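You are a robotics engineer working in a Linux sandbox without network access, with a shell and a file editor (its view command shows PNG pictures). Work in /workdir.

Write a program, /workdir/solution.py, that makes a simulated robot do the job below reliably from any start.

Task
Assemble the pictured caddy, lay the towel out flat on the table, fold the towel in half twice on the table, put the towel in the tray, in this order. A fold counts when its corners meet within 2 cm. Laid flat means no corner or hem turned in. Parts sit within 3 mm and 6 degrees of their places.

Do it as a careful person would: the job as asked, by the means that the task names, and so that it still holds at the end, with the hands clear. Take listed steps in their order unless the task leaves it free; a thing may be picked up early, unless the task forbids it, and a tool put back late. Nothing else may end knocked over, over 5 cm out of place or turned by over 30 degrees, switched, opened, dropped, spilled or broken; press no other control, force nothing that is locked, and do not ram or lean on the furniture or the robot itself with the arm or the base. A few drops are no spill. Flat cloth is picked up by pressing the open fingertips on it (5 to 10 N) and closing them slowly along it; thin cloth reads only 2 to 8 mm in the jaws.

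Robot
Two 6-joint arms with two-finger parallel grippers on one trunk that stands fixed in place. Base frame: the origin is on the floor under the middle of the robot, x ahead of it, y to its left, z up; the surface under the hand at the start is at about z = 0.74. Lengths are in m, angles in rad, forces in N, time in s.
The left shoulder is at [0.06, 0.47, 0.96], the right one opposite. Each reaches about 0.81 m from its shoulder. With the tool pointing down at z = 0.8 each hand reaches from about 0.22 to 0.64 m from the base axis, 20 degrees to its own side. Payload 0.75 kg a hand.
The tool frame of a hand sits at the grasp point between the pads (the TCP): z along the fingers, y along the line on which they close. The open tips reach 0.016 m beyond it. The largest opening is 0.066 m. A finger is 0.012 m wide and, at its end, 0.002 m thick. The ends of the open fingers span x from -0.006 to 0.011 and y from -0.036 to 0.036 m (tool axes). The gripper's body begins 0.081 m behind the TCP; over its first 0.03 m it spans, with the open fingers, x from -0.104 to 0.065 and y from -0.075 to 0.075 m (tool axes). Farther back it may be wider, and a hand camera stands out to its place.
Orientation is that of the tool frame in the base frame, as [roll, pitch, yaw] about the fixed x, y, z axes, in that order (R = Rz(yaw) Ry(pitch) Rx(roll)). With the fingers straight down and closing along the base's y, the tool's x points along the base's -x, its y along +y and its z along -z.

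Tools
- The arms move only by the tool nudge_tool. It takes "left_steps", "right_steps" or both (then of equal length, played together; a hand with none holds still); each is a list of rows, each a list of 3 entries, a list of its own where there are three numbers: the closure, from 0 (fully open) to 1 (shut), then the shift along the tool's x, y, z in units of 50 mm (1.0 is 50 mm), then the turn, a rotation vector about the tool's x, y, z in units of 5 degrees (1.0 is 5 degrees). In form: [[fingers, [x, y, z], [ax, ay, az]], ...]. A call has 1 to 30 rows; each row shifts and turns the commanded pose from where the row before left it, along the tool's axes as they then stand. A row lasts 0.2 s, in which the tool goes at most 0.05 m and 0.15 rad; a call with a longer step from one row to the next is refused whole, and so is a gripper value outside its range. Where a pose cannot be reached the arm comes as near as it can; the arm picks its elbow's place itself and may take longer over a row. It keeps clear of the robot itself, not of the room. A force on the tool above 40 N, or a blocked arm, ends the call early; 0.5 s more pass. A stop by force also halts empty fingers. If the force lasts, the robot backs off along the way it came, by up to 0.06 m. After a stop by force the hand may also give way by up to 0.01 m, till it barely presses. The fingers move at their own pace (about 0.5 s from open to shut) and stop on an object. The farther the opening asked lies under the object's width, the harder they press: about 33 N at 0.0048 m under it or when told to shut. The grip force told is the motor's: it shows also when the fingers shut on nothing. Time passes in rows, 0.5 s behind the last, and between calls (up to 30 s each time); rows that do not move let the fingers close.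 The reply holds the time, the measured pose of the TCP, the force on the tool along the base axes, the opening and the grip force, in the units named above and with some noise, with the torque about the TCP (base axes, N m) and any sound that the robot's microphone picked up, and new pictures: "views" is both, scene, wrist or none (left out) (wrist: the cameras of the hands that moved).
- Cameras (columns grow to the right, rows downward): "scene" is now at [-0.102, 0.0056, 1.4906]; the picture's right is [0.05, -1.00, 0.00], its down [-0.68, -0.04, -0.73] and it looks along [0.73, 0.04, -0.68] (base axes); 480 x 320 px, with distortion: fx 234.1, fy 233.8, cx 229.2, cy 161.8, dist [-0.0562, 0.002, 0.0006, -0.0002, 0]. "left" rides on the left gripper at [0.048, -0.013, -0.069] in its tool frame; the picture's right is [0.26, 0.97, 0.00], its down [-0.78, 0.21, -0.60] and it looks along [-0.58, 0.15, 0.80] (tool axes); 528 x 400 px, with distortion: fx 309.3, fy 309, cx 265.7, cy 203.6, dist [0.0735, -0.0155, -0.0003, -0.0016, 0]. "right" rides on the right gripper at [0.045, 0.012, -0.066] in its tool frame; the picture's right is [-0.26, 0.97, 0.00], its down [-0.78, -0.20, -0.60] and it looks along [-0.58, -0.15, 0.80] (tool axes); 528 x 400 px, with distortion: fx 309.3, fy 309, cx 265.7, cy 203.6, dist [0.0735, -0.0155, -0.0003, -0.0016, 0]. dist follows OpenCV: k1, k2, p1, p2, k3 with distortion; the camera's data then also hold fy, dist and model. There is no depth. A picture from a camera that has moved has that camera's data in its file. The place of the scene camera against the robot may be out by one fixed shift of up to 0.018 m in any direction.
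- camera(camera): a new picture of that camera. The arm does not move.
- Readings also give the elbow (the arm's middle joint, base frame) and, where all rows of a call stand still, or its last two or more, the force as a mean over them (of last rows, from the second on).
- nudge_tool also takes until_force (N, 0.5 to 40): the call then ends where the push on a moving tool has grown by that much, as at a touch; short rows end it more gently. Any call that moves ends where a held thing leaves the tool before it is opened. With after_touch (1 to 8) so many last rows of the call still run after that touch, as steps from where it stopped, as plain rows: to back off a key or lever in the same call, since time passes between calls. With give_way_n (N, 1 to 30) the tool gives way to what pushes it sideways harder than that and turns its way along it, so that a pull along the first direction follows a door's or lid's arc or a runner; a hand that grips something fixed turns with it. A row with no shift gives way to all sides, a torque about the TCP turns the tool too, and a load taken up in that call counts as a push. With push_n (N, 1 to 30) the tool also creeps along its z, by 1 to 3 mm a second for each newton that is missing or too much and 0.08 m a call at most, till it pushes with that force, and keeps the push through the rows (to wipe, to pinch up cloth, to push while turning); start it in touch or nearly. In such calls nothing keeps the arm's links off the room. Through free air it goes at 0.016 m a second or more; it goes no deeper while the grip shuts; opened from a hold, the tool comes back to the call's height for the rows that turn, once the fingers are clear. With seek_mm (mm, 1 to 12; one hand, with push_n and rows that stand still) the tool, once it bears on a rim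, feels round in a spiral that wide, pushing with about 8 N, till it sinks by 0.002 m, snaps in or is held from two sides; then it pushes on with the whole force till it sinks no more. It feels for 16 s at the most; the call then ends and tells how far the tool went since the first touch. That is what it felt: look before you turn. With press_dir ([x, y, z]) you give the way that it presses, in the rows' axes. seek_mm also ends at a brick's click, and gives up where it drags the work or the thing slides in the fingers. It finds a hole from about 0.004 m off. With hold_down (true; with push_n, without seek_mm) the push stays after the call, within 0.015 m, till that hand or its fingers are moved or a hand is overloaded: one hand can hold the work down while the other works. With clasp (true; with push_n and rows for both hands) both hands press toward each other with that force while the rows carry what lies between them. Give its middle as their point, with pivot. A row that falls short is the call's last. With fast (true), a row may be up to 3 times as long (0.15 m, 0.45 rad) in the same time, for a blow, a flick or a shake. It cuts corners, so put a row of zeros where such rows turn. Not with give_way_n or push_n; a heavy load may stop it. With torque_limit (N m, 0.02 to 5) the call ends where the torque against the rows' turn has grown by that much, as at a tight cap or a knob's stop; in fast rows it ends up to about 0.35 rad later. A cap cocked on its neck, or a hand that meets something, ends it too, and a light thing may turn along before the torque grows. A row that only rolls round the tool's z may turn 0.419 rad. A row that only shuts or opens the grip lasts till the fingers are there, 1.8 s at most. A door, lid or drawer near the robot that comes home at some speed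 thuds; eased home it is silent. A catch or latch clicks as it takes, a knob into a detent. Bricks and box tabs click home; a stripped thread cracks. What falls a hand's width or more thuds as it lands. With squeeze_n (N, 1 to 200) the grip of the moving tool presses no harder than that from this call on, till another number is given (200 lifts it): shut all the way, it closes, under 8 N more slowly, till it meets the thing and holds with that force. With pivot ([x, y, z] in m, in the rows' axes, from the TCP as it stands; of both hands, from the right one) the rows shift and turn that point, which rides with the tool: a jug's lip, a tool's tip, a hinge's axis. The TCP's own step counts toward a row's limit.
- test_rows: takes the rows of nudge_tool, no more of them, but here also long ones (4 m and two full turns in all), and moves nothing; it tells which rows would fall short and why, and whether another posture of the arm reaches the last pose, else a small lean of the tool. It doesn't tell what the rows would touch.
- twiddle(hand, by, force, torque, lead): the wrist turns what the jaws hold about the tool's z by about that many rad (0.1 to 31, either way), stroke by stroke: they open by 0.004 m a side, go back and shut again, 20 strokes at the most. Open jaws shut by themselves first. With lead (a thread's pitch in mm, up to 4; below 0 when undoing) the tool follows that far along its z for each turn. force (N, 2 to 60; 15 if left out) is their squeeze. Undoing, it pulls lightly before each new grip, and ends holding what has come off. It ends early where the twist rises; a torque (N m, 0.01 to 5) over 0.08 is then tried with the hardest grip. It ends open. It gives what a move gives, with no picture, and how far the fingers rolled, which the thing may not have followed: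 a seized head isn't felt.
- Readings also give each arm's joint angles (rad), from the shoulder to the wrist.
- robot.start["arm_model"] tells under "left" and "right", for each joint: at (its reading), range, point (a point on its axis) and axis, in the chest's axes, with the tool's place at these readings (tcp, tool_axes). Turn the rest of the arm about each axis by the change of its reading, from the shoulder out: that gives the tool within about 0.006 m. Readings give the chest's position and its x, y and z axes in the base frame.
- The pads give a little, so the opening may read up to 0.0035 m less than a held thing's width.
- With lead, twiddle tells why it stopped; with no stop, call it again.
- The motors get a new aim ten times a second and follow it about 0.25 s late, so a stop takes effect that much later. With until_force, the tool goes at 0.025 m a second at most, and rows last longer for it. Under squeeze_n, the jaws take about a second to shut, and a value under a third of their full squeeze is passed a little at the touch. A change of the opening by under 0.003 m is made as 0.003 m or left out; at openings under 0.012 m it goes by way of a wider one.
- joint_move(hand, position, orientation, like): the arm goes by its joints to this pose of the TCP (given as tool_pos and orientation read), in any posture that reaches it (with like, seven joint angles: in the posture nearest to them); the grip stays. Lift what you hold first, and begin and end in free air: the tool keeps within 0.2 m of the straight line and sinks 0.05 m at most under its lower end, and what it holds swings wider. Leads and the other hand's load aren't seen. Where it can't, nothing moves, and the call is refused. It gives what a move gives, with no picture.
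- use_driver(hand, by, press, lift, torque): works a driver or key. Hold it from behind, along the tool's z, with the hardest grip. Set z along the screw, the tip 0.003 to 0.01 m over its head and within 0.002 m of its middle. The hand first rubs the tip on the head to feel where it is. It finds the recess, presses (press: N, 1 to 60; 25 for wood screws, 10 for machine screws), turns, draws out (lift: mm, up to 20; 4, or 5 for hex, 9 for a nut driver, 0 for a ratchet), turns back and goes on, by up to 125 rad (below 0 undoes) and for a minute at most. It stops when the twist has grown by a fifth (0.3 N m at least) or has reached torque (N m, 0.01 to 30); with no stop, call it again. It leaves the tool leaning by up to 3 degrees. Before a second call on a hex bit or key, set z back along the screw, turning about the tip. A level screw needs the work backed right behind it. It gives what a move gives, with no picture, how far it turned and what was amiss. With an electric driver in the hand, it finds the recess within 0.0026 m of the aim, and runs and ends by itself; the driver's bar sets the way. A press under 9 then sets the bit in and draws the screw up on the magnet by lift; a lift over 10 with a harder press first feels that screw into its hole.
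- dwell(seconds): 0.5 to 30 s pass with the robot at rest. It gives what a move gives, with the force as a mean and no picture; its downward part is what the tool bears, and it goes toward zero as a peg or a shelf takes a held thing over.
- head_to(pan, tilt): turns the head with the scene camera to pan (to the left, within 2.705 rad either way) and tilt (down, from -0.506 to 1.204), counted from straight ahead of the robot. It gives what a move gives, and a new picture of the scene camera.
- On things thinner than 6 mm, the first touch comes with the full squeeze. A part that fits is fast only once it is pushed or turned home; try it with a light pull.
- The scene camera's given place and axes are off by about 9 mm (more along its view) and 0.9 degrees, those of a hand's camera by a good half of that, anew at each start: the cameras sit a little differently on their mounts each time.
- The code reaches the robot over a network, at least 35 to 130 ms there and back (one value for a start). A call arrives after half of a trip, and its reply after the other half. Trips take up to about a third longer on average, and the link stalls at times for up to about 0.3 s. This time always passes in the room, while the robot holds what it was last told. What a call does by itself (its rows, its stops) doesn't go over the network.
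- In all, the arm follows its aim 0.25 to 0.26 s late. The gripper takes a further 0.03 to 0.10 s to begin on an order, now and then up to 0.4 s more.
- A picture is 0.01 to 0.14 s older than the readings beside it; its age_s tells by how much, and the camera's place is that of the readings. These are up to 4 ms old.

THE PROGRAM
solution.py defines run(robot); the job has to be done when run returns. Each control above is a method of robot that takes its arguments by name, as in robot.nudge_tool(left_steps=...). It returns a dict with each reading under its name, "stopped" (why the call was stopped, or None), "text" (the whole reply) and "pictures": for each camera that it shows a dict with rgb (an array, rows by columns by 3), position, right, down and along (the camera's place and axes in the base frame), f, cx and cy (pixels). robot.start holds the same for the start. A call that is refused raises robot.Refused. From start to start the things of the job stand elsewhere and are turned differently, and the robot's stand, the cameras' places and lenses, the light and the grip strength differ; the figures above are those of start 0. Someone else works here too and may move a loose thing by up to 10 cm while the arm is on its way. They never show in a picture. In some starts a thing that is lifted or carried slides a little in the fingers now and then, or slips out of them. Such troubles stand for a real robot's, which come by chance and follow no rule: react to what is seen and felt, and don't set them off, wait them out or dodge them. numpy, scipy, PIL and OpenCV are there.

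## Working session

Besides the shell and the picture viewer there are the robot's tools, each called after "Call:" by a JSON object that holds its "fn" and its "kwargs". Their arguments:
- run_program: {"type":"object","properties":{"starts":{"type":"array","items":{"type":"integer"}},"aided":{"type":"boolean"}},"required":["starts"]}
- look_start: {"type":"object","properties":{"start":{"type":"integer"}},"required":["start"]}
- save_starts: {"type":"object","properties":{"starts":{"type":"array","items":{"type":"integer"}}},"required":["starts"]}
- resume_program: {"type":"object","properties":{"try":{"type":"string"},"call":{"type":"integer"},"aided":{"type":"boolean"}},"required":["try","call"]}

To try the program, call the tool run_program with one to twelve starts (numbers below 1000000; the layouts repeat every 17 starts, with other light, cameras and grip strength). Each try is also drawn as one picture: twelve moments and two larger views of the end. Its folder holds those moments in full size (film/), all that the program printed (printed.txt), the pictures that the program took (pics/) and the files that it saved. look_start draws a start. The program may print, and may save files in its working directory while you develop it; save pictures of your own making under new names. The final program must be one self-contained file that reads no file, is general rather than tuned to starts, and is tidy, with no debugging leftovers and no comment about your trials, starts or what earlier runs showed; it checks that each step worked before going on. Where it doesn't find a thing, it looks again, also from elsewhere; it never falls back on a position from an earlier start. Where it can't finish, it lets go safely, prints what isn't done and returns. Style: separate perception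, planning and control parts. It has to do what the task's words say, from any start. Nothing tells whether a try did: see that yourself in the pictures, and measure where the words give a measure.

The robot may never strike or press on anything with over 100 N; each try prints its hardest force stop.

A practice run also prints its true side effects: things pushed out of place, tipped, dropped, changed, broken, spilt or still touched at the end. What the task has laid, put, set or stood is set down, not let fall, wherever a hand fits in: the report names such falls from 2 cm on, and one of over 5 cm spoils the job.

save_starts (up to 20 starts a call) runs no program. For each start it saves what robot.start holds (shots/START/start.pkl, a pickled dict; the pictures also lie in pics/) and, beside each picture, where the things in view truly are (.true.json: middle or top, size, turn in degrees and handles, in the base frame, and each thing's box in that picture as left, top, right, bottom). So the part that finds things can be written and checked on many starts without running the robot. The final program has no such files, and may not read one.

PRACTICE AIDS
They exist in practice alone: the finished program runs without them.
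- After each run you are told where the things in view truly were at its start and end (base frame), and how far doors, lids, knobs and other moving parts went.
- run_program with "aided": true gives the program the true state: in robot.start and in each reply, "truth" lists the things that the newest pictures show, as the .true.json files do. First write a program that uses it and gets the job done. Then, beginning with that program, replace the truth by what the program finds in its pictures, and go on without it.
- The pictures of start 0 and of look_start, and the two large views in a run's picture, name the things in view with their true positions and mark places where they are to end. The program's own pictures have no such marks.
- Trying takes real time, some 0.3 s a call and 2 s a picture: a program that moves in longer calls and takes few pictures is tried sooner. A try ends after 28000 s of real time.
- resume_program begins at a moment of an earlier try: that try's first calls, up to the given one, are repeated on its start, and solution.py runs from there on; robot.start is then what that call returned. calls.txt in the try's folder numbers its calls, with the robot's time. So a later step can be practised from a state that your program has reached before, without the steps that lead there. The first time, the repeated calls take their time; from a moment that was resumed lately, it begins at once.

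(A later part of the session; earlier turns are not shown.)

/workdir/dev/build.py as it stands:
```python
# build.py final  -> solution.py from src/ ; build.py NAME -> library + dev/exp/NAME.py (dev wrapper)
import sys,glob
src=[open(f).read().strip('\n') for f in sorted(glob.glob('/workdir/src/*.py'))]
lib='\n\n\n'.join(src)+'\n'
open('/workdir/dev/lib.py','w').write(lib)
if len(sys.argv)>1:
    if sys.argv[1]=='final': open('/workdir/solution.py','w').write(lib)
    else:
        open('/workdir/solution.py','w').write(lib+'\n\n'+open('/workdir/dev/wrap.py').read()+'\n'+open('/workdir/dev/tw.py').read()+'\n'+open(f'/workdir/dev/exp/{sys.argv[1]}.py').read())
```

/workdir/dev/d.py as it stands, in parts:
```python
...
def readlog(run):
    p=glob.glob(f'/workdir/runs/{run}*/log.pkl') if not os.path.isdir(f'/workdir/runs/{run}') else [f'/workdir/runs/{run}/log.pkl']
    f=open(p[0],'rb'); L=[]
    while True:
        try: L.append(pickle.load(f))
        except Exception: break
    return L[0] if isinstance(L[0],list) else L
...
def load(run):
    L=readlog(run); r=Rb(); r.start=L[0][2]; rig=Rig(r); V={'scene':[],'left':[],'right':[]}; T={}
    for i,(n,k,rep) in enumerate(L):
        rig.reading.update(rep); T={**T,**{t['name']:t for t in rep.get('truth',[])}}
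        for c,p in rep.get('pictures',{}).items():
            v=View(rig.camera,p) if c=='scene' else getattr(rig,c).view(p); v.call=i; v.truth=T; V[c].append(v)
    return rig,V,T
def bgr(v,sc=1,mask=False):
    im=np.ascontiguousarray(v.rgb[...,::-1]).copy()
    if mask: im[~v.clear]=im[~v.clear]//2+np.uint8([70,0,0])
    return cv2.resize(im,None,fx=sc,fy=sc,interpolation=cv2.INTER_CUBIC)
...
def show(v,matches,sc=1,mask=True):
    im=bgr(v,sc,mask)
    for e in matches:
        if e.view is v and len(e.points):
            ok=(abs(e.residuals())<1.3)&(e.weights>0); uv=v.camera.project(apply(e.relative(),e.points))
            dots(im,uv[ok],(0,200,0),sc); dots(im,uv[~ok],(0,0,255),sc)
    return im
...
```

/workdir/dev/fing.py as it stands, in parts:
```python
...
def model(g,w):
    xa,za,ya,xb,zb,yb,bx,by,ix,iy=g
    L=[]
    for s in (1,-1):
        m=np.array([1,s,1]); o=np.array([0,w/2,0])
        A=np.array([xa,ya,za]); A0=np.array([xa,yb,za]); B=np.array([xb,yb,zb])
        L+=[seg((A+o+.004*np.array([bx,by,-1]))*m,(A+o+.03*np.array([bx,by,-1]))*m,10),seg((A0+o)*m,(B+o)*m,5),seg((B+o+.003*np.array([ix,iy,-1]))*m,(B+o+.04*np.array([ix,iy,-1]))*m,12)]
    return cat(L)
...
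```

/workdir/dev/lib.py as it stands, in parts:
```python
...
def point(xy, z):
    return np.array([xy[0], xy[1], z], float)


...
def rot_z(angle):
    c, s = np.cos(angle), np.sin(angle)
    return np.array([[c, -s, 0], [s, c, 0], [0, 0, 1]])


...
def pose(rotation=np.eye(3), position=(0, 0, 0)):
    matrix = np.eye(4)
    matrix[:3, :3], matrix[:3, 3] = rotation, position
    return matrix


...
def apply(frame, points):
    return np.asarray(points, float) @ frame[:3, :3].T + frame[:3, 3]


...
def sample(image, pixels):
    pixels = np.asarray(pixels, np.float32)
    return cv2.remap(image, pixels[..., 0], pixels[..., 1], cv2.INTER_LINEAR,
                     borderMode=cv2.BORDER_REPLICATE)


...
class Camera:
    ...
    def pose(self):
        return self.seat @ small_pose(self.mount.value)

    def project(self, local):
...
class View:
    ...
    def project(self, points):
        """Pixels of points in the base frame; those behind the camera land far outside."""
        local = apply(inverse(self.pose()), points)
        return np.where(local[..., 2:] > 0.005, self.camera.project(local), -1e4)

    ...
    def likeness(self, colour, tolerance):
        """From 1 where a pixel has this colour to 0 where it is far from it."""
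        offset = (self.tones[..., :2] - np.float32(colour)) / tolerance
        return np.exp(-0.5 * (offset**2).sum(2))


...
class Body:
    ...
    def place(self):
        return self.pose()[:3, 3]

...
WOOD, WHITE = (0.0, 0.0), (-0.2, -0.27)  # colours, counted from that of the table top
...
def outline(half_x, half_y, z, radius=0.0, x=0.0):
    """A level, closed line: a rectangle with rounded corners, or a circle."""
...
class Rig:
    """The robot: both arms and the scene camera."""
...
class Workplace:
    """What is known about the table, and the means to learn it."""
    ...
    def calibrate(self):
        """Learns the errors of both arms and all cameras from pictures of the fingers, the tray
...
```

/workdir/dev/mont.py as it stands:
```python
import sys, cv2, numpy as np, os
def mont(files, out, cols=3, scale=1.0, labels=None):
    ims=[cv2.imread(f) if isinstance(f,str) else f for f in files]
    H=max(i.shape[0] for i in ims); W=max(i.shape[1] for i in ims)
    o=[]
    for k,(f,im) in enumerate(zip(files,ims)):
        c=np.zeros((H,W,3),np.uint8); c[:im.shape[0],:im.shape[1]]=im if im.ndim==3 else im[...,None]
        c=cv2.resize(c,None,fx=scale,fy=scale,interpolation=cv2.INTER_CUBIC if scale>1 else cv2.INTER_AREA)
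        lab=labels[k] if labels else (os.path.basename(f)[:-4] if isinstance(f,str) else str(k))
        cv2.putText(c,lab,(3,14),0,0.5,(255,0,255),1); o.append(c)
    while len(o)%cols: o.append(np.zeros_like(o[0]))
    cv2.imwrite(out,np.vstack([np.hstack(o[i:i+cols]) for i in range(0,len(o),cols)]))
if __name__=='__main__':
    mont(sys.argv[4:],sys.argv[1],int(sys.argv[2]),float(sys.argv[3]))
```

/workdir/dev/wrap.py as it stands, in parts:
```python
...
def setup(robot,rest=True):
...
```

```bash
cd /workdir; cut -c1-150 runs/010_start0/notes.txt; echo; cut -c1-150 runs/010_start8/notes.txt | grep -v '^t:'
```

```text
hover t 12.8 tip [281.4  14.4 753.7] low 753.7 read z 0.7701 F [-3.7, 9.2, 0.2] None w 0.0301 None
cmd -4 t 14.1 tip [281.4  13.8 753.9] low 753.9 read z 0.7703 F [-2.9, 7.6, 2.3] [-3.03, 6.48, 1.43] w 0.0301 None
cmd -8 t 15.4 tip [281.6  12.8 753. ] low 752.9 read z 0.7694 F [-6.1, 12.7, 3.8] [-6.03, 13.37, 3.23] w 0.0301 None
cmd -12 t 16.6 tip [281.8  12.3 749.9] low 749.8 read z 0.7663 F [-4.3, 11.0, 4.2] [-5.15, 11.13, 3.78] w 0.0301 None
cmd -16 t 17.9 tip [281.7  12.  745.9] low 745.8 read z 0.7623 F [-4.4, 10.9, 3.9] [-4.65, 9.79, 3.64] w 0.0301 None
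cmd -20 t 19.1 tip [282.   11.4 742.3] low 742.2 read z 0.7587 F [-2.9, 6.7, 4.0] [-3.25, 8.18, 3.48] w 0.0301 None
cmd -24 t 20.4 tip [282.1  10.8 740.6] low 740.5 read z 0.757 F [-3.9, 8.3, 7.2] [-3.3, 8.12, 6.88] w 0.0299 None
cmd -28 t 21.7 tip [282.1  10.7 740.5] low 740.4 read z 0.7569 F [-2.5, 5.2, 14.2] [-2.86, 6.34, 12.98] w 0.0299 None
cmd -32 t 22.9 tip [282.3  10.6 740.4] low 740.3 read z 0.7569 F [-4.0, 10.0, 19.6] [-3.89, 9.65, 18.28] w 0.0299 None
hover2 t 25.2 tip [280.   13.5 749.6] low 749.6 read z 0.766 F [-4.0, 8.3, -0.1] [-3.89, 9.65, 18.28] w 0.0301 None
push t 27.4 tip [281.3  11.2 740.5] low 740.4 read z 0.7569 F [-9.0, 17.1, 15.7] [-6.21, 12.51, 5.52] w 0.0301 None
t: 27.4|left_tool_pos: [0.2843, 0.0054, 0.7569]|left_orientation: [3.131, 0.024, 2.026]|left_ft_force: [-9.0, 17.1, 15.7]|left_mean force: [-6.21, 12.
push+shut t 30.3 tip [278.2   7.7 740.5] low 740.4 read z 0.7569 F [-6.5, 9.0, 9.1] [-6.93, 11.14, 10.28] w 0.0 None
lift t 31.4 tip [277.9  15.  756.1] low 756.0 read z 0.7724 F [2.8, -5.9, -5.8] [-6.93, 11.14, 10.28] w 0.0 None
hover t 44.5 tip [279.2 303.  750.8] low 750.7 read z 0.7662 F [-1.8, 2.5, -2.9] [-6.93, 11.14, 10.28] w 0.0301 None
cmd -4 t 45.9 tip [281.2 300.8 750.9] low 750.8 read z 0.7664 F [-1.4, 2.3, 4.0] [-2.65, 2.36, 3.56] w 0.0301 None
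cmd -8 t 47.1 tip [281.6 300.5 747.7] low 747.6 read z 0.7632 F [-2.6, 2.3, 3.8] [-3.44, 2.31, 4.78] w 0.0301 None
cmd -12 t 48.4 tip [282.  300.1 743.5] low 743.4 read z 0.759 F [-0.7, 2.0, 4.7] [-2.03, 2.26, 4.67] w 0.0301 None
cmd -16 t 49.6 tip [282.1 299.9 740.5] low 740.4 read z 0.756 F [-3.5, 3.2, 9.8] [-2.48, 2.48, 8.44] w 0.0299 None
cmd -20 t 50.9 tip [282.2 299.8 740.4] low 740.3 read z 0.7559 F [-6.6, 7.3, 24.9] [-6.43, 7.11, 23.28] w 0.0298 None
hover2 t 53.1 tip [278.5 301.7 747.4] low 747.3 read z 0.7628 F [-0.4, -0.9, -1.8] [-6.43, 7.11, 23.28] w 0.0301 None
push t 55.4 tip [281.8 299.2 740.4] low 740.3 read z 0.7559 F [-6.7, 4.2, 20.4] [-3.79, 2.43, 7.92] w 0.0299 None
t: 55.4|left_tool_pos: [0.2874, 0.2952, 0.7559]|left_orientation: [3.135, 0.029, 2.492]|left_ft_force: [-6.7, 4.2, 20.4]|left_mean force: [-3.79, 2.43
push+shut t 58.3 tip [279.8 296.  740.4] low 740.3 read z 0.7559 F [-10.2, -0.9, 8.5] [-7.29, 0.57, 11.12] w 0.0 None
lift t 59.3 tip [276.6 303.5 770. ] low 769.9 read z 0.7855 F [-0.4, -0.5, -8.2] [-7.29, 0.57, 11.12] w 0.0 None
hover t 72.0 tip [280.1 -17.6 753.5] low 750.6 read z 0.7701 F [2.3, 4.3, -1.2] [0.55, -0.33, 0.25] w 0.029 None
cmd -4 t 73.2 tip [280.4 -16.9 753.8] low 750.8 read z 0.7704 F [-0.3, -0.2, 2.3] [-1.04, -0.35, 2.16] w 0.029 None
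cmd -8 t 74.7 tip [281.1 -15.9 753.3] low 750.3 read z 0.7699 F [-1.9, -3.9, 5.3] [-1.76, -2.95, 4.34] w 0.029 None
cmd -12 t 75.9 tip [280.9 -16.1 748.6] low 745.6 read z 0.7652 F [-1.8, -3.8, 4.3] [-2.95, -4.37, 4.65] w 0.029 None
cmd -16 t 77.1 tip [280.7 -15.9 745.5] low 742.6 read z 0.7622 F [-2.8, -3.5, 5.2] [-2.96, -4.46, 4.91] w 0.029 None
cmd -20 t 78.4 tip [280.9 -16.6 742.4] low 739.5 read z 0.7591 F [-4.8, -8.9, 9.4] [-4.96, -8.71, 8.69] w 0.029 None
cmd -24 t 79.6 tip [281.3 -15.8 742.5] low 739.6 read z 0.7592 F [-7.4, -13.5, 17.1] [-7.31, -13.64, 16.27] w 0.029 None
cmd -28 t 80.9 tip [282.4 -15.  742.5] low 739.5 read z 0.7592 F [-8.4, -16.5, 22.0] [-8.15, -15.83, 22.26] w 0.029 None
hover2 t 83.2 tip [280.8 -18.6 749.3] low 746.4 read z 0.7659 F [-2.2, -5.4, -1.5] [-8.15, -15.83, 22.26] w 0.029 None
push t 85.4 tip [282.1 -16.9 742.5] low 739.5 read z 0.7591 F [-7.1, -14.3, 13.9] [-5.45, -10.29, 8.42] w 0.029 None
t: 85.4|left_tool_pos: [0.2064, 0.541, 1.1653]|left_orientation: [-3.141, 0.295, -2.691]|left_ft_force: [-1.3, -1.3, -0.4]|left_mean force: [-1.26, -1
push+shut t 88.2 tip [287.2 -16.9 742.5] low 739.6 read z 0.7592 F [-1.7, -12.3, 9.1] [-4.42, -11.33, 10.15] w 0.0 None
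lift t 89.4 tip [282.4 -19.  765.1] low 762.3 read z 0.7817 F [4.9, 10.2, -7.1] [-4.42, -11.33, 10.15] w 0.0 None
wall 110 cpu 1

hover t 11.9 tip [289.5  83.1 752.4] low 752.4 read z 0.7689 F [1.9, -4.2, -0.7] None w 0.0289 None
cmd -4 t 13.1 tip [290.7  81.3 752.2] low 752.2 read z 0.7687 F [1.0, -2.2, 2.2] [1.21, -1.56, 1.33] w 0.0289 None
cmd -8 t 14.3 tip [290.9  80.8 752.1] low 752.0 read z 0.7685 F [-0.9, 2.5, 3.0] [-1.27, 1.88, 3.48] w 0.0289 None
cmd -12 t 15.5 tip [290.9  80.3 748.4] low 748.3 read z 0.7648 F [-3.7, 5.0, 3.8] [-3.02, 5.03, 3.73] w 0.0289 None
cmd -16 t 16.7 tip [291.1  80.2 745.1] low 745.0 read z 0.7615 F [-3.4, 4.1, 4.2] [-2.84, 4.71, 4.34] w 0.0289 None
cmd -20 t 17.9 tip [291.   80.1 741. ] low 740.9 read z 0.7575 F [-2.8, 5.2, 4.6] [-2.8, 4.3, 4.08] w 0.0289 None
cmd -24 t 19.1 tip [290.9  80.2 739.9] low 739.8 read z 0.7564 F [-5.0, 9.0, 13.0] [-4.93, 8.63, 11.61] w 0.0289 None
cmd -28 t 20.3 tip [291.   80.2 739.9] low 739.8 read z 0.7564 F [-6.9, 11.3, 20.0] [-6.8, 11.36, 18.78] w 0.0289 None
hover2 t 22.5 tip [290.7  83.3 748. ] low 747.9 read z 0.7645 F [-0.6, 1.0, -0.8] [-6.8, 11.36, 18.78] w 0.0289 None
push t 24.7 tip [292.8  79.3 739.9] low 739.7 read z 0.7563 F [-0.6, 4.6, 16.1] [-1.3, 2.88, 5.67] w 0.0289 None
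push+shut t 27.5 tip [292.6  78.4 740. ] low 739.8 read z 0.7564 F [-3.8, 7.0, 8.1] [-2.6, 5.66, 10.38] w 0.0 None
lift t 28.5 tip [288.9  85.8 758. ] low 757.9 read z 0.7747 F [-1.2, 0.6, -7.5] [-2.6, 5.66, 10.38] w 0.0 None
hover t 40.4 tip [291.  301.6 752.1] low 752.1 read z 0.7692 F [-4.0, 3.0, -0.9] [-2.6, 5.66, 10.38] w 0.0299 None
cmd -4 t 41.6 tip [292.9 299.  752.2] low 752.1 read z 0.7692 F [1.3, -2.0, 2.9] [-0.49, 0.03, 2.34] w 0.0299 None
cmd -8 t 42.8 tip [294.5 298.  749.9] low 749.8 read z 0.7669 F [1.7, -0.8, 5.7] [0.87, -0.31, 4.89] w 0.0299 None
cmd -12 t 44.0 tip [293.3 297.9 745.6] low 745.5 read z 0.7626 F [-0.1, 0.8, 5.5] [-0.8, 1.29, 4.86] w 0.0299 None
cmd -16 t 45.2 tip [293.1 297.4 741. ] low 741.0 read z 0.7581 F [-0.8, 0.7, 4.4] [-0.23, 1.41, 4.74] w 0.0299 None
cmd -20 t 46.4 tip [293.5 297.2 740.1] low 740.0 read z 0.7571 F [-0.6, 2.0, 18.6] [-0.44, 1.62, 16.24] w 0.0303 None
hover2 t 48.6 tip [288.3 302.  746. ] low 746.0 read z 0.7632 F [-3.2, 0.8, -3.5] [-0.44, 1.62, 16.24] w 0.0299 None
push t 50.8 tip [290.6 300.5 739.9] low 739.8 read z 0.757 F [-8.2, 7.2, 21.3] [-5.09, 4.1, 8.67] w 0.0303 None
push+shut t 53.6 tip [290.9 300.6 739.8] low 739.8 read z 0.7569 F [-3.0, 1.6, 1.1] [-3.19, 4.07, 9.19] w 0.0 None
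lift t 54.6 tip [287.9 303.5 772.4] low 772.3 read z 0.7894 F [-1.4, 0.4, -8.2] [-3.19, 4.07, 9.19] w 0.0 None
hover t 68.4 tip [289.7  52.3 756.5] low 753.6 read z 0.7696 F [1.1, 2.0, -0.2] [0.68, -0.37, 0.19] w 0.0299 None
cmd -4 t 69.6 tip [290.   53.6 757.1] low 754.2 read z 0.7702 F [-0.1, -2.4, 2.3] [-0.16, -1.92, 2.37] w 0.0299 None
cmd -8 t 70.8 tip [290.6  54.7 757.6] low 754.7 read z 0.7707 F [-1.8, -5.6, 4.1] [-0.98, -5.28, 4.34] w 0.0299 None
cmd -12 t 72.0 tip [290.7  54.2 753.2] low 750.3 read z 0.7663 F [-3.4, -7.5, 3.8] [-2.73, -7.11, 4.41] w 0.0299 None
cmd -16 t 73.2 tip [291.   54.3 750.1] low 747.2 read z 0.7632 F [-1.9, -4.9, 4.4] [-1.77, -5.62, 4.22] w 0.0299 None
cmd -20 t 74.4 tip [290.9  54.1 745.4] low 742.4 read z 0.7585 F [-3.2, -8.2, 4.7] [-3.2, -7.66, 4.69] w 0.0299 None
cmd -24 t 75.6 tip [291.4  53.9 742.4] low 739.5 read z 0.7556 F [-3.1, -9.7, 7.4] [-3.89, -8.86, 6.83] w 0.0303 None
cmd -28 t 76.8 tip [291.9  54.9 742.5] low 739.6 read z 0.7557 F [-4.5, -12.5, 11.2] [-5.01, -13.3, 11.17] w 0.0299 None
cmd -32 t 78.1 tip [292.5  56.1 742.7] low 739.7 read z 0.7559 F [-6.1, -16.3, 16.5] [-5.7, -15.44, 15.64] w 0.0299 None
cmd -36 t 79.3 tip [293.7  57.8 742.6] low 739.6 read z 0.7557 F [-6.5, -18.9, 19.9] [-7.09, -18.73, 19.88] w 0.0299 None
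hover2 t 81.5 tip [290.8  54.3 755.8] low 752.9 read z 0.7689 F [1.2, 1.1, -0.1] [-7.09, -18.73, 19.88] w 0.0299 None
push t 83.7 tip [292.2  55.4 742.6] low 739.6 read z 0.7557 F [-4.1, -11.5, 11.9] [-2.25, -5.83, 4.97] w 0.0299 None
push+shut t 86.5 tip [289.4  59.8 742.7] low 739.7 read z 0.7557 F [-5.4, -5.5, 9.9] [-5.49, -10.05, 10.3] w 0.0 None
lift t 87.5 tip [286.6  53.7 757.1] low 754.3 read z 0.7702 F [3.1, 10.6, -7.0] [-5.49, -10.05, 10.3] w 0.0 None
wall 112 cpu 1
```

```bash
cd /workdir/dev
cat > an7.py <<'E'
from d import *
for s in range(17):
    T={t['name']:t for f in glob.glob(f'/workdir/shots/{s}/**/*.true.json',recursive=True) for t in (lambda j: j if isinstance(j,list) else j.get('things',j))(json.load(open(f)))}
    if s==0: print(T['table'],T['tray'],T['towel'])
    tb=T['table']; tr=T['tray']; P=apply(pose(rot_z(np.radians(tr['yaw'])),point(tr['centre'],0)),outline(.12,.155,0))[:4]
    left=P[np.argsort(-P[:,1])[:2]]; left=left[np.argsort(left[:,0])]
    xn=tb['centre'][0]-.4; yl=tb['centre'][1]+.8
    print(s,'near %.3f left %.3f'%(xn,yl),'tray left side',left[:,:2].round(3).tolist(),'width %.3f'%(yl-left[:,1].max()),'reach far %.3f'%np.hypot(xn+.015+.31-.06,left[:,1].max()+.02+.47),'towel',np.round(T['towel']['centre'],2))
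E
python an7.py
```

```text
{'name': 'table', 'top': [0.645, -0.41, 0.74], 'size': [1.77, 0.78], 'yaw': 90.0} {'name': 'tray', 'centre': [0.474, -0.194, 0.754], 'size': [0.24, 0.31, 0.028], 'yaw': -96.0, 'tilt': 0, 'foot_top_z': [0.74, 0.768], 'box': [-14, -7, 146, 263]} {'name': 'towel', 'centre': [0.507, 0.237, 0.761], 'corners': [[0.476, 0.389, 0.766], [0.433, 0.115, 0.752], [0.549, 0.145, 0.741], [0.538, 0.428, 0.75]], 'top_z': 0.818, 'own_corners': [[0.552, 0.225, 0.741], [0.433, 0.115, 0.752], [0.53, 0.194, 0.797], [0.53, 0.418, 0.741]], 'lies_open': 0.25, 'box': [278, 168, 459, 281]}Traceback (most recent call last):
  File "/workdir/dev/an7.py", line 7, in <module>
    xn=tb['centre'][0]-.4; yl=tb['centre'][1]+.8
       ~~^^^^^^^^^^
KeyError: 'centre'
```

```bash
cd /workdir/dev && sed -i "s/xn=tb\['centre'\]\[0\]-.4; yl=tb\['centre'\]\[1\]+.8/xn=tb['top'][0]-.4; yl=tb['top'][1]+.895/; /if s==0/d" an7.py && python an7.py
```

```text
0 near 0.245 left 0.485 tray left side [[0.332, -0.058], [0.641, -0.091]] width 0.543 reach far 0.668 towel [0.51 0.24 0.76]
1 near 0.295 left 0.535 tray left side [[0.364, -0.063], [0.666, 0.007]] width 0.528 reach far 0.749 towel [0.52 0.3  0.76]
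2 near 0.245 left 0.485 tray left side [[0.268, -0.07], [0.578, -0.064]] width 0.549 reach far 0.664 towel [0.51 0.25 0.76]
3 near 0.245 left 0.585 tray left side [[0.353, 0.07], [0.651, -0.015]] width 0.515 reach far 0.757 towel [0.51 0.36 0.76]
4 near 0.245 left 0.585 tray left side [[0.263, 0.018], [0.57, 0.056]] width 0.529 reach far 0.747 towel [0.5  0.38 0.76]Traceback (most recent call last):
  File "/workdir/dev/an7.py", line 4, in <module>
    tb=T['table']; tr=T['tray']; P=apply(pose(rot_z(np.radians(tr['yaw'])),point(tr['centre'],0)),outline(.12,.155,0))[:4]
                      ~^^^^^^^^
KeyError: 'tray'
```

```bash
cd /workdir/dev && python - <<'E'
from d import *
for s in range(5,17):
    T={t['name']:t for f in glob.glob(f'/workdir/shots/{s}/**/*.true.json',recursive=True) for t in (lambda j: j if isinstance(j,list) else j.get('things',j))(json.load(open(f)))}
    tb=T['table']; tr=T.get('tray') or T.get('towel tray')
    if tr is None: print(s,list(T)); continue
    P=apply(pose(rot_z(np.radians(tr['yaw'])),point(tr.get('centre') or tr['top'],0)),outline(.12,.155,0))[:4]
    left=P[np.argsort(-P[:,1])[:2]]; left=left[np.argsort(left[:,0])]
    xn=tb['top'][0]-.4; yl=tb['top'][1]+.895
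    print(s,'near %.3f left %.3f'%(xn,yl),'tray left side',left[:,:2].round(3).tolist(),'width %.3f'%(yl-left[:,1].max()),'reach far %.3f'%np.hypot(xn+.015+.31-.06,left[:,1].max()+.02+.47),'towel',np.round(T['towel']['centre'],2) if 'towel' in T else None)
E
```

```text
5 near 0.295 left 0.435 tray left side [[0.408, -0.111], [0.713, -0.165]] width 0.546 reach far 0.676 towel [0.5  0.23 0.76]
6 near 0.245 left 0.485 tray left side [[0.319, -0.087], [0.629, -0.093]] width 0.572 reach far 0.650 towel [0.48 0.27 0.76]
7 near 0.295 left 0.485 tray left side [[0.369, -0.074], [0.679, -0.09]] width 0.559 reach far 0.698 towel [0.52 0.26 0.76]
8 near 0.245 left 0.535 tray left side [[0.303, -0.049], [0.608, 0.005]] width 0.530 reach far 0.711 towel [0.5  0.33 0.76]
9 near 0.245 left 0.535 tray left side [[0.277, -0.054], [0.581, 0.011]] width 0.524 reach far 0.715 towel [0.46 0.3  0.76]
10 near 0.295 left 0.535 tray left side [[0.379, -0.055], [0.689, -0.061]] width 0.590 reach far 0.709 towel [0.46 0.33 0.76]
11 near 0.245 left 0.485 tray left side [[0.299, -0.075], [0.609, -0.065]] width 0.550 reach far 0.664 towel [0.45 0.23 0.76]
12 near 0.245 left 0.585 tray left side [[0.287, 0.004], [0.597, -0.002]] width 0.581 reach far 0.710 towel [0.48 0.36 0.76]
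13 near 0.245 left 0.485 tray left side [[0.316, -0.088], [0.626, -0.104]] width 0.573 reach far 0.649 towel [0.45 0.3  0.76]
14 near 0.295 left 0.535 tray left side [[0.411, -0.037], [0.721, -0.037]] width 0.572 reach far 0.720 towel [0.53 0.3  0.76]
15 near 0.245 left 0.385 tray left side [[0.366, -0.158], [0.673, -0.201]] width 0.543 reach far 0.609 towel [0.4  0.17 0.76]
16 near 0.295 left 0.435 tray left side [[0.359, -0.13], [0.666, -0.168]] width 0.565 reach far 0.666 towel [0.48 0.21 0.76]
```

```bash
cd /workdir/dev && cat > exp/cal0.py <<'E'
@guarded
def run(robot):
    rig,w=setup(robot)
E
python build.py cal0; ls ../runs/009_start0/pics; ls ../runs/00[2-5]*/pics | head -120 | tr '\n' ' '
```

```text
000_left.json
000_left.png
000_right.json
000_right.png
000_scene.json
000_scene.png
001_left.json
001_left.png
002_right.json
002_right.png
007_scene.json
007_scene.png
008_left.json
008_left.png
009_left.json
009_left.png
011_left.json
011_left.png
012_left.json
012_left.png
014_left.json
014_left.png
015_left.json
015_left.png
017_left.json
017_left.png
018_left.json
018_left.png
020_left.json
020_left.png
023_right.json
023_right.png
024_right.json
024_right.png
026_right.json
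026_right.png
027_right.json
027_right.png
029_right.json
029_right.png
030_right.json
030_right.png
032_right.json
032_right.png
033_right.json
033_right.png
035_right.json
035_right.png
038_scene.json
038_scene.png
047_left.json
047_left.png
049_scene.json
049_scene.png
056_left.json
056_left.png
057_scene.json
057_scene.png
061_scene.json
061_scene.png
063_scene.json
063_scene.png
072_right.json
072_right.png
073_scene.json
073_scene.png
081_right.json
081_right.png
083_scene.json
083_scene.png
091_right.json
091_right.png
092_scene.json
092_scene.png
093_scene.json
093_scene.png
095_scene.json
095_scene.png
097_scene.json
097_scene.png
../runs/002_start0/pics: 000_left.json 000_left.png 000_right.json 000_right.png 000_scene.json 000_scene.png 002_right.json 002_right.png 004_right.json 004_right.png 007_right.json 007_right.png 009_right.json 009_right.png 011_right.json 011_right.png 013_right.json 013_right.png 016_left.json 016_left.png 021_left.json 021_left.png 024_scene.json 024_scene.png  ../runs/003_start0/pics: 000_left.json 000_left.png 000_right.json 000_right.png 000_scene.json 000_scene.png 049_right.json 049_right.png 052_right.json 052_right.png 054_right.json 054_right.png 056_right.json 056_right.png 059_right.json 059_right.png 061_right.json 061_right.png 064_right.json 064_right.png 066_right.json 066_right.png 068_right.json 068_right.png 071_right.json 071_right.png 073_right.json 073_right.png 075_right.json 075_right.png 078_right.json 078_right.png 080_right.json 080_right.png 082_right.json 082_right.png 085_right.json 085_right.png 087_right.json 087_right.png 089_right.json 089_right.png 092_right.json 092_right.png 094_right.json 094_right.png 097_right.json 097_right.png 099_right.json 099_right.png 101_right.json 101_right.png 104_right.json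 104_right.png 106_right.json 106_right.png 108_right.json 108_right.png 111_right.json 111_right.png 113_right.json 113_right.png 122_right.json 122_right.png 129_right.json 129_right.png 136_right.json 136_right.png  ../runs/004_start5/pics: 000_left.json 000_left.png 000_right.json 000_right.png 000_scene.json 000_scene.png 003_right.json 003_right.png 008_right.json 008_right.png 012_right.json 012_right.png 017_right.json 017_right.png 022_right.json 022_right.png 027_right.json 027_right.png 031_right.json 031_right.png 036_right.json 036_right.png 041_right.json 
```

Call:
{"fn": "run_program", "kwargs": {"starts": [1,2,4,5,6,7,9,10,11,12], "aided": true}}

```text
start 1: the program ran to its end; ended at 89 s after 28 calls; force stops 0; side effects: none; picture: runs/011_start1/film.png
truly, at the start (base frame, m): sink caddy middle [0.382, -0.482, 0.751], turned 73.0 degrees; soap grid middle [0.548, -0.432, 0.758], turned -6.0 degrees; brush cup middle [0.506, -0.5, 0.773], turned -93.0 degrees; olive soap middle [0.642, -0.377, 0.76], turned 99.0 degrees; pot brush middle [0.578, -0.516, 0.79], turned 177.0 degrees; towel middle [0.515, 0.301, 0.762], its own corners [[0.542, 0.238, 0.745], [0.424, 0.237, 0.741], [0.56, 0.283, 0.781], [0.676, 0.394, 0.741]], 25% lying open; table top [0.695, -0.36, 0.74], turned 90.0 degrees; towel tray top [0.542, -0.145, 0.744], turned -77.0 degrees; tray middle [0.542, -0.145, 0.754], turned -77.0 degrees; yellow soap board middle [0.556, -0.445, 0.744], turned -93.0 degrees
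truly, at the end (base frame, m): sink caddy middle [0.382, -0.482, 0.751], turned 73.0 degrees; soap grid middle [0.548, -0.432, 0.758], turned -6.0 degrees; brush cup middle [0.506, -0.5, 0.773], turned -93.0 degrees; olive soap middle [0.642, -0.377, 0.76], turned 99.0 degrees; pot brush middle [0.578, -0.516, 0.79], turned 177.0 degrees; towel middle [0.515, 0.301, 0.762], its own corners [[0.542, 0.238, 0.745], [0.424, 0.237, 0.741], [0.56, 0.283, 0.781], [0.676, 0.394, 0.741]], 25% lying open; table top [0.695, -0.36, 0.74], turned 90.0 degrees; towel tray top [0.542, -0.145, 0.744], turned -77.0 degrees

start 2: the program ran to its end; ended at 92 s after 28 calls; force stops 0; side effects: none; picture: runs/011_start2/film.png
truly, at the start (base frame, m): sink caddy middle [0.326, -0.555, 0.751], turned 109.0 degrees; soap grid middle [0.405, -0.396, 0.754], turned 16.0 degrees; brush cup middle [0.578, -0.541, 0.773], turned -121.0 degrees; olive soap middle [0.581, -0.392, 0.76], turned -74.0 degrees; pot brush middle [0.642, -0.472, 0.776], turned -90.0 degrees; towel middle [0.513, 0.254, 0.763], its own corners [[0.561, 0.186, 0.749], [0.472, 0.136, 0.742], [0.566, 0.244, 0.769], [0.57, 0.442, 0.741]], 24% lying open; table top [0.645, -0.41, 0.74], turned 90.0 degrees; towel tray top [0.425, -0.187, 0.744], turned -89.0 degrees; tray middle [0.425, -0.187, 0.754], turned -89.0 degrees; yellow soap board middle [0.505, -0.465, 0.744], turned -90.0 degrees
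truly, at the end (base frame, m): sink caddy middle [0.326, -0.555, 0.751], turned 109.0 degrees; soap grid middle [0.405, -0.396, 0.754], turned 16.0 degrees; brush cup middle [0.578, -0.541, 0.773], turned -121.0 degrees; olive soap middle [0.581, -0.392, 0.76], turned -74.0 degrees; pot brush middle [0.642, -0.472, 0.776], turned -90.0 degrees; towel middle [0.513, 0.254, 0.763], its own corners [[0.561, 0.186, 0.749], [0.472, 0.136, 0.742], [0.566, 0.244, 0.769], [0.57, 0.442, 0.741]], 24% lying open; table top [0.645, -0.41, 0.74], turned 90.0 degrees; towel tray top [0.425, -0.187, 0.744], turned -89.0 degrees

start 4: the program ran to its end; ended at 92 s after 27 calls; force stops 0; side effects: none; picture: runs/011_start4/film.png
truly, at the start (base frame, m): sink caddy middle [0.333, -0.363, 0.751], turned 102.0 degrees; soap grid middle [0.458, -0.322, 0.758], turned -90.0 degrees; brush cup middle [0.45, -0.456, 0.773], turned -23.0 degrees; olive soap middle [0.586, -0.308, 0.76], turned -123.0 degrees; pot brush middle [0.528, -0.546, 0.756], turned -11.0 degrees; towel middle [0.501, 0.383, 0.759], its own corners [[0.552, 0.311, 0.741], [0.409, 0.309, 0.741], [0.432, 0.451, 0.741], [0.635, 0.516, 0.741]], 30% lying open; table top [0.645, -0.31, 0.74], turned 90.0 degrees; towel tray top [0.431, -0.082, 0.744], turned -83.0 degrees; tray middle [0.431, -0.082, 0.754], turned -83.0 degrees
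truly, at the end (base frame, m): sink caddy middle [0.333, -0.363, 0.751], turned 102.0 degrees; soap grid middle [0.458, -0.322, 0.758], turned -90.0 degrees; brush cup middle [0.45, -0.456, 0.773], turned -23.0 degrees; olive soap middle [0.586, -0.308, 0.76], turned -123.0 degrees; pot brush middle [0.528, -0.546, 0.756], turned -11.0 degrees; towel middle [0.501, 0.383, 0.759], its own corners [[0.552, 0.311, 0.741], [0.409, 0.309, 0.741], [0.432, 0.451, 0.741], [0.635, 0.516, 0.741]], 30% lying open; table top [0.645, -0.31, 0.74], turned 90.0 degrees; towel tray top [0.431, -0.082, 0.744], turned -83.0 degrees

start 5: the program ran to its end; ended at 83 s after 26 calls; force stops 0; side effects: none; picture: runs/011_start5/film.png
truly, at the start (base frame, m): sink caddy middle [0.362, -0.569, 0.751], turned -94.0 degrees; soap grid middle [0.485, -0.484, 0.758], turned 105.0 degrees; brush cup middle [0.55, -0.6, 0.773], turned 82.0 degrees; olive soap middle [0.629, -0.461, 0.76], turned -120.0 degrees; pot brush middle [0.632, -0.548, 0.79], turned 50.0 degrees; towel middle [0.499, 0.232, 0.764], its own corners [[0.541, 0.146, 0.744], [0.433, 0.125, 0.773], [0.521, 0.174, 0.797], [0.569, 0.411, 0.741]], 23% lying open; table top [0.695, -0.46, 0.74], turned 90.0 degrees; towel tray top [0.54, -0.256, 0.744], turned -100.0 degrees
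truly, at the end (base frame, m): sink caddy middle [0.362, -0.569, 0.751], turned -94.0 degrees; soap grid middle [0.485, -0.484, 0.758], turned 105.0 degrees; brush cup middle [0.55, -0.6, 0.773], turned 82.0 degrees; olive soap middle [0.629, -0.461, 0.76], turned -120.0 degrees; pot brush middle [0.632, -0.548, 0.79], turned 50.0 degrees; towel middle [0.499, 0.232, 0.764], its own corners [[0.541, 0.146, 0.744], [0.433, 0.125, 0.773], [0.521, 0.174, 0.797], [0.569, 0.411, 0.741]], 23% lying open; table top [0.695, -0.46, 0.74], turned 90.0 degrees; towel tray top [0.54, -0.256, 0.744], turned -100.0 degrees

start 6: the program ran to its end; ended at 82 s after 26 calls; force stops 0; side effects: none; picture: runs/011_start6/film.png
truly, at the start (base frame, m): sink caddy middle [0.317, -0.466, 0.751], turned -81.0 degrees; soap grid middle [0.451, -0.403, 0.758], turned 10.0 degrees; brush cup middle [0.429, -0.564, 0.773], turned -163.0 degrees; olive soap middle [0.596, -0.431, 0.76], turned -149.0 degrees; pot brush middle [0.595, -0.518, 0.79], turned -54.0 degrees; towel middle [0.482, 0.268, 0.76], its own corners [[0.519, 0.209, 0.76], [0.406, 0.174, 0.741], [0.479, 0.34, 0.772], [0.621, 0.394, 0.741]], 26% lying open; table top [0.645, -0.41, 0.74], turned 90.0 degrees; towel tray top [0.472, -0.21, 0.744], turned -91.0 degrees; tray middle [0.472, -0.21, 0.754], turned -91.0 degrees; yellow soap board middle [0.513, -0.478, 0.744], turned -92.0 degrees
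truly, at the end (base frame, m): sink caddy middle [0.317, -0.466, 0.751], turned -81.0 degrees; soap grid middle [0.451, -0.403, 0.758], turned 10.0 degrees; brush cup middle [0.429, -0.564, 0.773], turned -163.0 degrees; olive soap middle [0.596, -0.431, 0.76], turned -149.0 degrees; pot brush middle [0.595, -0.518, 0.79], turned -54.0 degrees; towel middle [0.482, 0.268, 0.76], its own corners [[0.519, 0.209, 0.76], [0.406, 0.174, 0.741], [0.479, 0.34, 0.772], [0.621, 0.394, 0.741]], 26% lying open; table top [0.645, -0.41, 0.74], turned 90.0 degrees; towel tray top [0.472, -0.21, 0.744], turned -91.0 degrees

start 7: the program ran to its end; ended at 78 s after 26 calls; force stops 0; side effects: none; picture: runs/011_start7/film.png
truly, at the start (base frame, m): sink caddy middle [0.379, -0.559, 0.751], turned -87.0 degrees; soap grid middle [0.501, -0.402, 0.758], turned -77.0 degrees; brush cup middle [0.481, -0.574, 0.77], turned -91.0 degrees; olive soap middle [0.652, -0.455, 0.759], turned -107.0 degrees; pot brush middle [0.503, -0.492, 0.79], turned -51.0 degrees; towel middle [0.525, 0.265, 0.759], its own corners [[0.573, 0.225, 0.742], [0.458, 0.17, 0.741], [0.546, 0.24, 0.786], [0.646, 0.442, 0.741]], 28% lying open; table top [0.695, -0.41, 0.74], turned 90.0 degrees; towel tray top [0.518, -0.202, 0.744], turned -93.0 degrees; yellow soap board middle [0.555, -0.465, 0.744], turned -90.0 degrees; tray middle [0.518, -0.202, 0.754], turned -93.0 degrees
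truly, at the end (base frame, m): sink caddy middle [0.379, -0.559, 0.751], turned -87.0 degrees; soap grid middle [0.501, -0.402, 0.758], turned -77.0 degrees; brush cup middle [0.481, -0.574, 0.77], turned -91.0 degrees; olive soap middle [0.652, -0.455, 0.759], turned -107.0 degrees; pot brush middle [0.503, -0.492, 0.79], turned -51.0 degrees; towel middle [0.525, 0.265, 0.759], its own corners [[0.573, 0.225, 0.742], [0.458, 0.17, 0.741], [0.546, 0.24, 0.786], [0.646, 0.442, 0.741]], 28% lying open; table top [0.695, -0.41, 0.74], turned 90.0 degrees; towel tray top [0.518, -0.202, 0.744], turned -93.0 degrees

start 9: the program ran to its end; ended at 82 s after 27 calls; force stops 0; side effects: none; picture: runs/011_start9/film.png
truly, at the start (base frame, m): sink caddy middle [0.329, -0.448, 0.751], turned -96.0 degrees; soap grid middle [0.435, -0.399, 0.758], turned -9.0 degrees; brush cup middle [0.477, -0.501, 0.773], turned -177.0 degrees; olive soap middle [0.591, -0.353, 0.76], turned 151.0 degrees; pot brush middle [0.684, -0.427, 0.756], turned 66.0 degrees; towel middle [0.465, 0.296, 0.76], its own corners [[0.483, 0.225, 0.741], [0.348, 0.272, 0.744], [0.39, 0.323, 0.762], [0.62, 0.426, 0.741]], 27% lying open; table top [0.645, -0.36, 0.74], turned 90.0 degrees; towel tray top [0.454, -0.139, 0.744], turned -78.0 degrees; tray middle [0.454, -0.139, 0.754], turned -78.0 degrees; yellow soap board middle [0.504, -0.422, 0.744], turned -95.0 degrees
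truly, at the end (base frame, m): sink caddy middle [0.329, -0.448, 0.751], turned -96.0 degrees; soap grid middle [0.435, -0.399, 0.758], turned -9.0 degrees; brush cup middle [0.477, -0.501, 0.773], turned -177.0 degrees; olive soap middle [0.591, -0.353, 0.76], turned 151.0 degrees; pot brush middle [0.684, -0.427, 0.756], turned 66.0 degrees; towel middle [0.465, 0.296, 0.76], its own corners [[0.483, 0.225, 0.741], [0.348, 0.272, 0.744], [0.39, 0.323, 0.762], [0.62, 0.426, 0.741]], 27% lying open; table top [0.645, -0.36, 0.74], turned 90.0 degrees; towel tray top [0.454, -0.139, 0.744], turned -78.0 degrees

start 10: the program ran to its end; ended at 87 s after 27 calls; force stops 0; side effects: none; picture: runs/011_start10/film.png
truly, at the start (base frame, m): sink caddy middle [0.361, -0.5, 0.751], turned -94.0 degrees; soap grid middle [0.534, -0.374, 0.758], turned -95.0 degrees; brush cup middle [0.526, -0.475, 0.773], turned -95.0 degrees; olive soap middle [0.652, -0.403, 0.76], turned -71.0 degrees; pot brush middle [0.596, -0.495, 0.79], turned 159.0 degrees; towel middle [0.462, 0.334, 0.762], its own corners [[0.503, 0.273, 0.765], [0.393, 0.239, 0.741], [0.53, 0.329, 0.795], [0.546, 0.431, 0.744]], 23% lying open; table top [0.695, -0.36, 0.74], turned 90.0 degrees; towel tray top [0.532, -0.178, 0.744], turned -91.0 degrees; tray middle [0.532, -0.178, 0.754], turned -91.0 degrees; yellow soap board middle [0.577, -0.421, 0.744], turned -95.0 degrees
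truly, at the end (base frame, m): sink caddy middle [0.361, -0.5, 0.751], turned -94.0 degrees; soap grid middle [0.534, -0.374, 0.758], turned -95.0 degrees; brush cup middle [0.526, -0.475, 0.773], turned -95.0 degrees; olive soap middle [0.652, -0.403, 0.76], turned -71.0 degrees; pot brush middle [0.596, -0.495, 0.79], turned 159.0 degrees; towel middle [0.462, 0.334, 0.762], its own corners [[0.503, 0.273, 0.765], [0.393, 0.239, 0.741], [0.53, 0.329, 0.795], [0.546, 0.431, 0.744]], 23% lying open; table top [0.695, -0.36, 0.74], turned 90.0 degrees; towel tray top [0.532, -0.178, 0.744], turned -91.0 degrees

start 11: the program ran to its end; ended at 81 s after 26 calls; force stops 0; side effects: none; picture: runs/011_start11/film.png
truly, at the start (base frame, m): sink caddy middle [0.33, -0.482, 0.751], turned -113.0 degrees; soap grid middle [0.493, -0.434, 0.758], turned 21.0 degrees; brush cup middle [0.445, -0.548, 0.773], turned 9.0 degrees; olive soap middle [0.601, -0.382, 0.759], turned -8.0 degrees; pot brush middle [0.686, -0.56, 0.756], turned -93.0 degrees; towel middle [0.452, 0.231, 0.76], its own corners [[0.522, 0.176, 0.754], [0.42, 0.11, 0.744], [0.375, 0.26, 0.76], [0.525, 0.378, 0.741]], 25% lying open; table top [0.645, -0.41, 0.74], turned 90.0 degrees; towel tray top [0.458, -0.19, 0.744], turned -88.0 degrees; tray middle [0.458, -0.19, 0.754], turned -88.0 degrees; yellow soap board middle [0.505, -0.465, 0.744], turned -90.0 degrees
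truly, at the end (base frame, m): sink caddy middle [0.33, -0.482, 0.751], turned -113.0 degrees; soap grid middle [0.493, -0.434, 0.758], turned 21.0 degrees; brush cup middle [0.445, -0.548, 0.773], turned 9.0 degrees; olive soap middle [0.601, -0.382, 0.759], turned -8.0 degrees; pot brush middle [0.686, -0.56, 0.756], turned -93.0 degrees; towel middle [0.452, 0.231, 0.76], its own corners [[0.522, 0.176, 0.754], [0.42, 0.11, 0.744], [0.375, 0.26, 0.76], [0.525, 0.378, 0.741]], 25% lying open; table top [0.645, -0.41, 0.74], turned 90.0 degrees; towel tray top [0.458, -0.19, 0.744], turned -88.0 degrees

start 12: the program ran to its end; ended at 6 s after 6 calls; force stops 0; side effects: none; picture: runs/011_start12/film.png
truly, at the start (base frame, m): sink caddy middle [0.31, -0.445, 0.751], turned 106.0 degrees; soap grid middle [0.542, -0.313, 0.758], turned -140.0 degrees; brush cup middle [0.491, -0.441, 0.773], turned -171.0 degrees; olive soap middle [0.423, -0.414, 0.76], turned -89.0 degrees; pot brush middle [0.691, -0.468, 0.757], turned 112.0 degrees; towel middle [0.478, 0.36, 0.762], its own corners [[0.542, 0.324, 0.748], [0.427, 0.221, 0.757], [0.478, 0.32, 0.797], [0.532, 0.548, 0.741]], 26% lying open; table top [0.645, -0.31, 0.74], turned 90.0 degrees; towel tray top [0.44, -0.119, 0.744], turned -91.0 degrees; tray middle [0.44, -0.119, 0.754], turned -91.0 degrees; yellow soap board middle [0.51, -0.368, 0.744], turned -89.0 degrees
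truly, at the end (base frame, m): sink caddy middle [0.31, -0.445, 0.751], turned 106.0 degrees; soap grid middle [0.542, -0.313, 0.758], turned -140.0 degrees; brush cup middle [0.491, -0.441, 0.773], turned -171.0 degrees; olive soap middle [0.423, -0.414, 0.76], turned -89.0 degrees; pot brush middle [0.691, -0.468, 0.757], turned 112.0 degrees; towel middle [0.478, 0.36, 0.762], its own corners [[0.542, 0.324, 0.748], [0.427, 0.221, 0.757], [0.478, 0.32, 0.797], [0.532, 0.548, 0.741]], 26% lying open; table top [0.645, -0.31, 0.74], turned 90.0 degrees; towel tray top [0.44, -0.119, 0.744], turned -91.0 degrees
EXC edge); note('cal',[round(b.support,2) for b in B])
    ~~~~~~~~~~~^^
  File "solution.py", line 965, in calibrate
    middle, corner = tray.place, np.array([near.place[0] + 0.05, left.place[1] - 0.05, TABLE])
                     ^^^^^^^^^^
AttributeError: 'NoneType' object has no attribute 'place'
```

```bash
cd /workdir; grep -h -E '^(cal|wall)' runs/011_*/notes.txt | paste - - ; cd dev; python - <<'E'
from d import *
rig,V,T=load('011_start12'); v=V['scene'][-1]
print(rig.camera.wood)
P=np.array([[.44,-.119,.745],[.40,-.08,.745],[.5,-.15,.745],[.33,.1,.74],[.7,.1,.74]]); print(sample(v.tones,v.project(P)[None])[0],sample(v.smooth,v.project(P)[None])[0])
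cv2.imwrite('/workdir/view/a.png',np.hstack([bgr(v),cv2.cvtColor(np.uint8(255*v.likeness(WHITE,.11)),8)]))
E
```

```text
cal [0.9, 0.9, 0.89]	wall 131 cpu 7
cal [0.89, 0.91, 0.89]	wall 109 cpu 7
cal [0.91, 0.96, 0.89]	wall 112 cpu 7
wall 8 cpu 1	cal [0.97, 0.85, 0.87]
wall 124 cpu 7	cal [0.97, 0.97, 0.91]
wall 121 cpu 7	cal [0.95, 0.27, 0.51]
wall 108 cpu 7	cal [0.94, 0.97, 0.9]
wall 117 cpu 7	cal [0.97, 0.93, 0.85]
wall 103 cpu 7	cal [0.95, 0.19, 0.63]
wall 113 cpu 6	
[0.293 0.372 0.   ]
[[-0.293 -0.372  5.572]
 [-0.294 -0.372  5.571]
 [-0.293 -0.372  5.568]
 [-0.008 -0.014  5.203]
 [-0.006 -0.     5.041]] [[254.882 254.836 254.815]
 [254.583 254.833 254.903]
 [253.987 253.994 253.986]
 [239.694 178.267 122.142]
 [203.929 151.101 101.681]]
```

View /workdir/view/a.png

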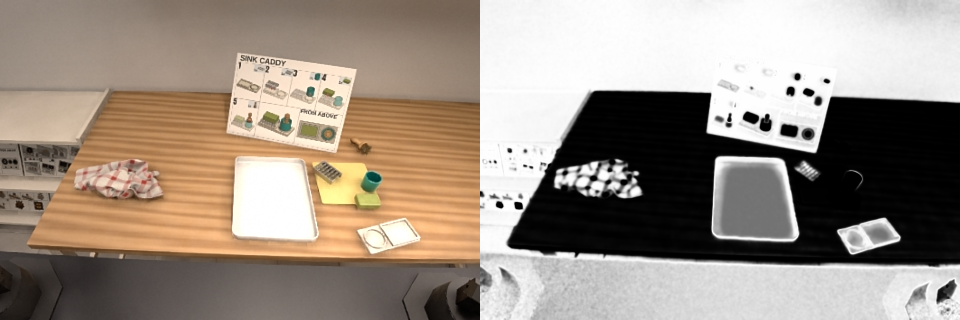

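```bash
cd /workdir/dev; cat >> d.py <<'E'
class Replay:
    class Refused(Exception): pass
    def __init__(s,run): s.L=readlog(run); s.start=s.L[0][2]; s.i=0; s.n=0; s.truth={t['name']:t for r in s.L for t in r[2].get('truth',[])}
    def __getattr__(s,n):
        def f(**k):
            s.i+=1
            assert s.L[s.i][0]==n,(s.i,n,s.L[s.i][0])
            while n=='nudge_tool' and 'views' in k and not s.L[s.i][2].get('pictures'): s.i+=1
            return s.L[s.i][2]
        return f
E
cat > t4.py <<'E'
from d import *
import lib
run=sys.argv[1]; r=Replay(run); rig=Rig(r); w=Workplace(rig)
of=lib.fit; M=[]
def f(views,bodies,*a,**k):
    m=of(views,bodies,*a,**k); M.append(m); print(len(views),[(round(b.support,2),b.place.round(3).tolist()) for b in bodies if not b.held]); return m
lib.fit=f
V=w.calibrate()
m=M[-3]; ims=[cv2.resize(show(v,m,1),None,fx=.5,fy=.5,interpolation=cv2.INTER_AREA) for v in V]
cv2.imwrite('/workdir/view/a.png',np.vstack([np.hstack(ims[i:i+6]) for i in range(0,18,6)]))
for a in (rig.left,rig.right): print([u.value for u in a.model.unknowns],a.camera.wood)
E
python t4.py 011_start9
```

```text
1 []
1 []
18 [(0.94, [0.457, -0.137, 0.74])]
18 [(0.98, [0.456, -0.137, 0.74])]
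18 [(0.95, [0.456, -0.138, 0.74]), (0.19, [0.554, -0.508, 0.74]), (0.63, [0.592, 0.532, 0.74])]
1 [(0.91, [0.456, -0.138, 0.74]), (0.45, [0.592, 0.532, 0.74])]
1 [(0.81, [0.456, -0.138, 0.74]), (0.35, [0.592, 0.532, 0.74]), (0.48, [0.554, -0.508, 0.74])]
[array([-0.002, -0.001,  0.001,  0.026,  0.001, -0.011]), array([-0.005, -0.004, -0.006,  0.   ,  0.   , -0.006]), array([ 0.002, -0.   , -0.008, -0.007, -0.001, -0.013])] [0.241 0.36  0.   ]
[array([ 0.002, -0.012, -0.001, -0.023, -0.008, -0.006]), array([ 0.005,  0.01 ,  0.006,  0.   ,  0.   , -0.004]), array([-0.001, -0.006,  0.002, -0.001,  0.007,  0.004])] [0.261 0.388 0.   ]
```

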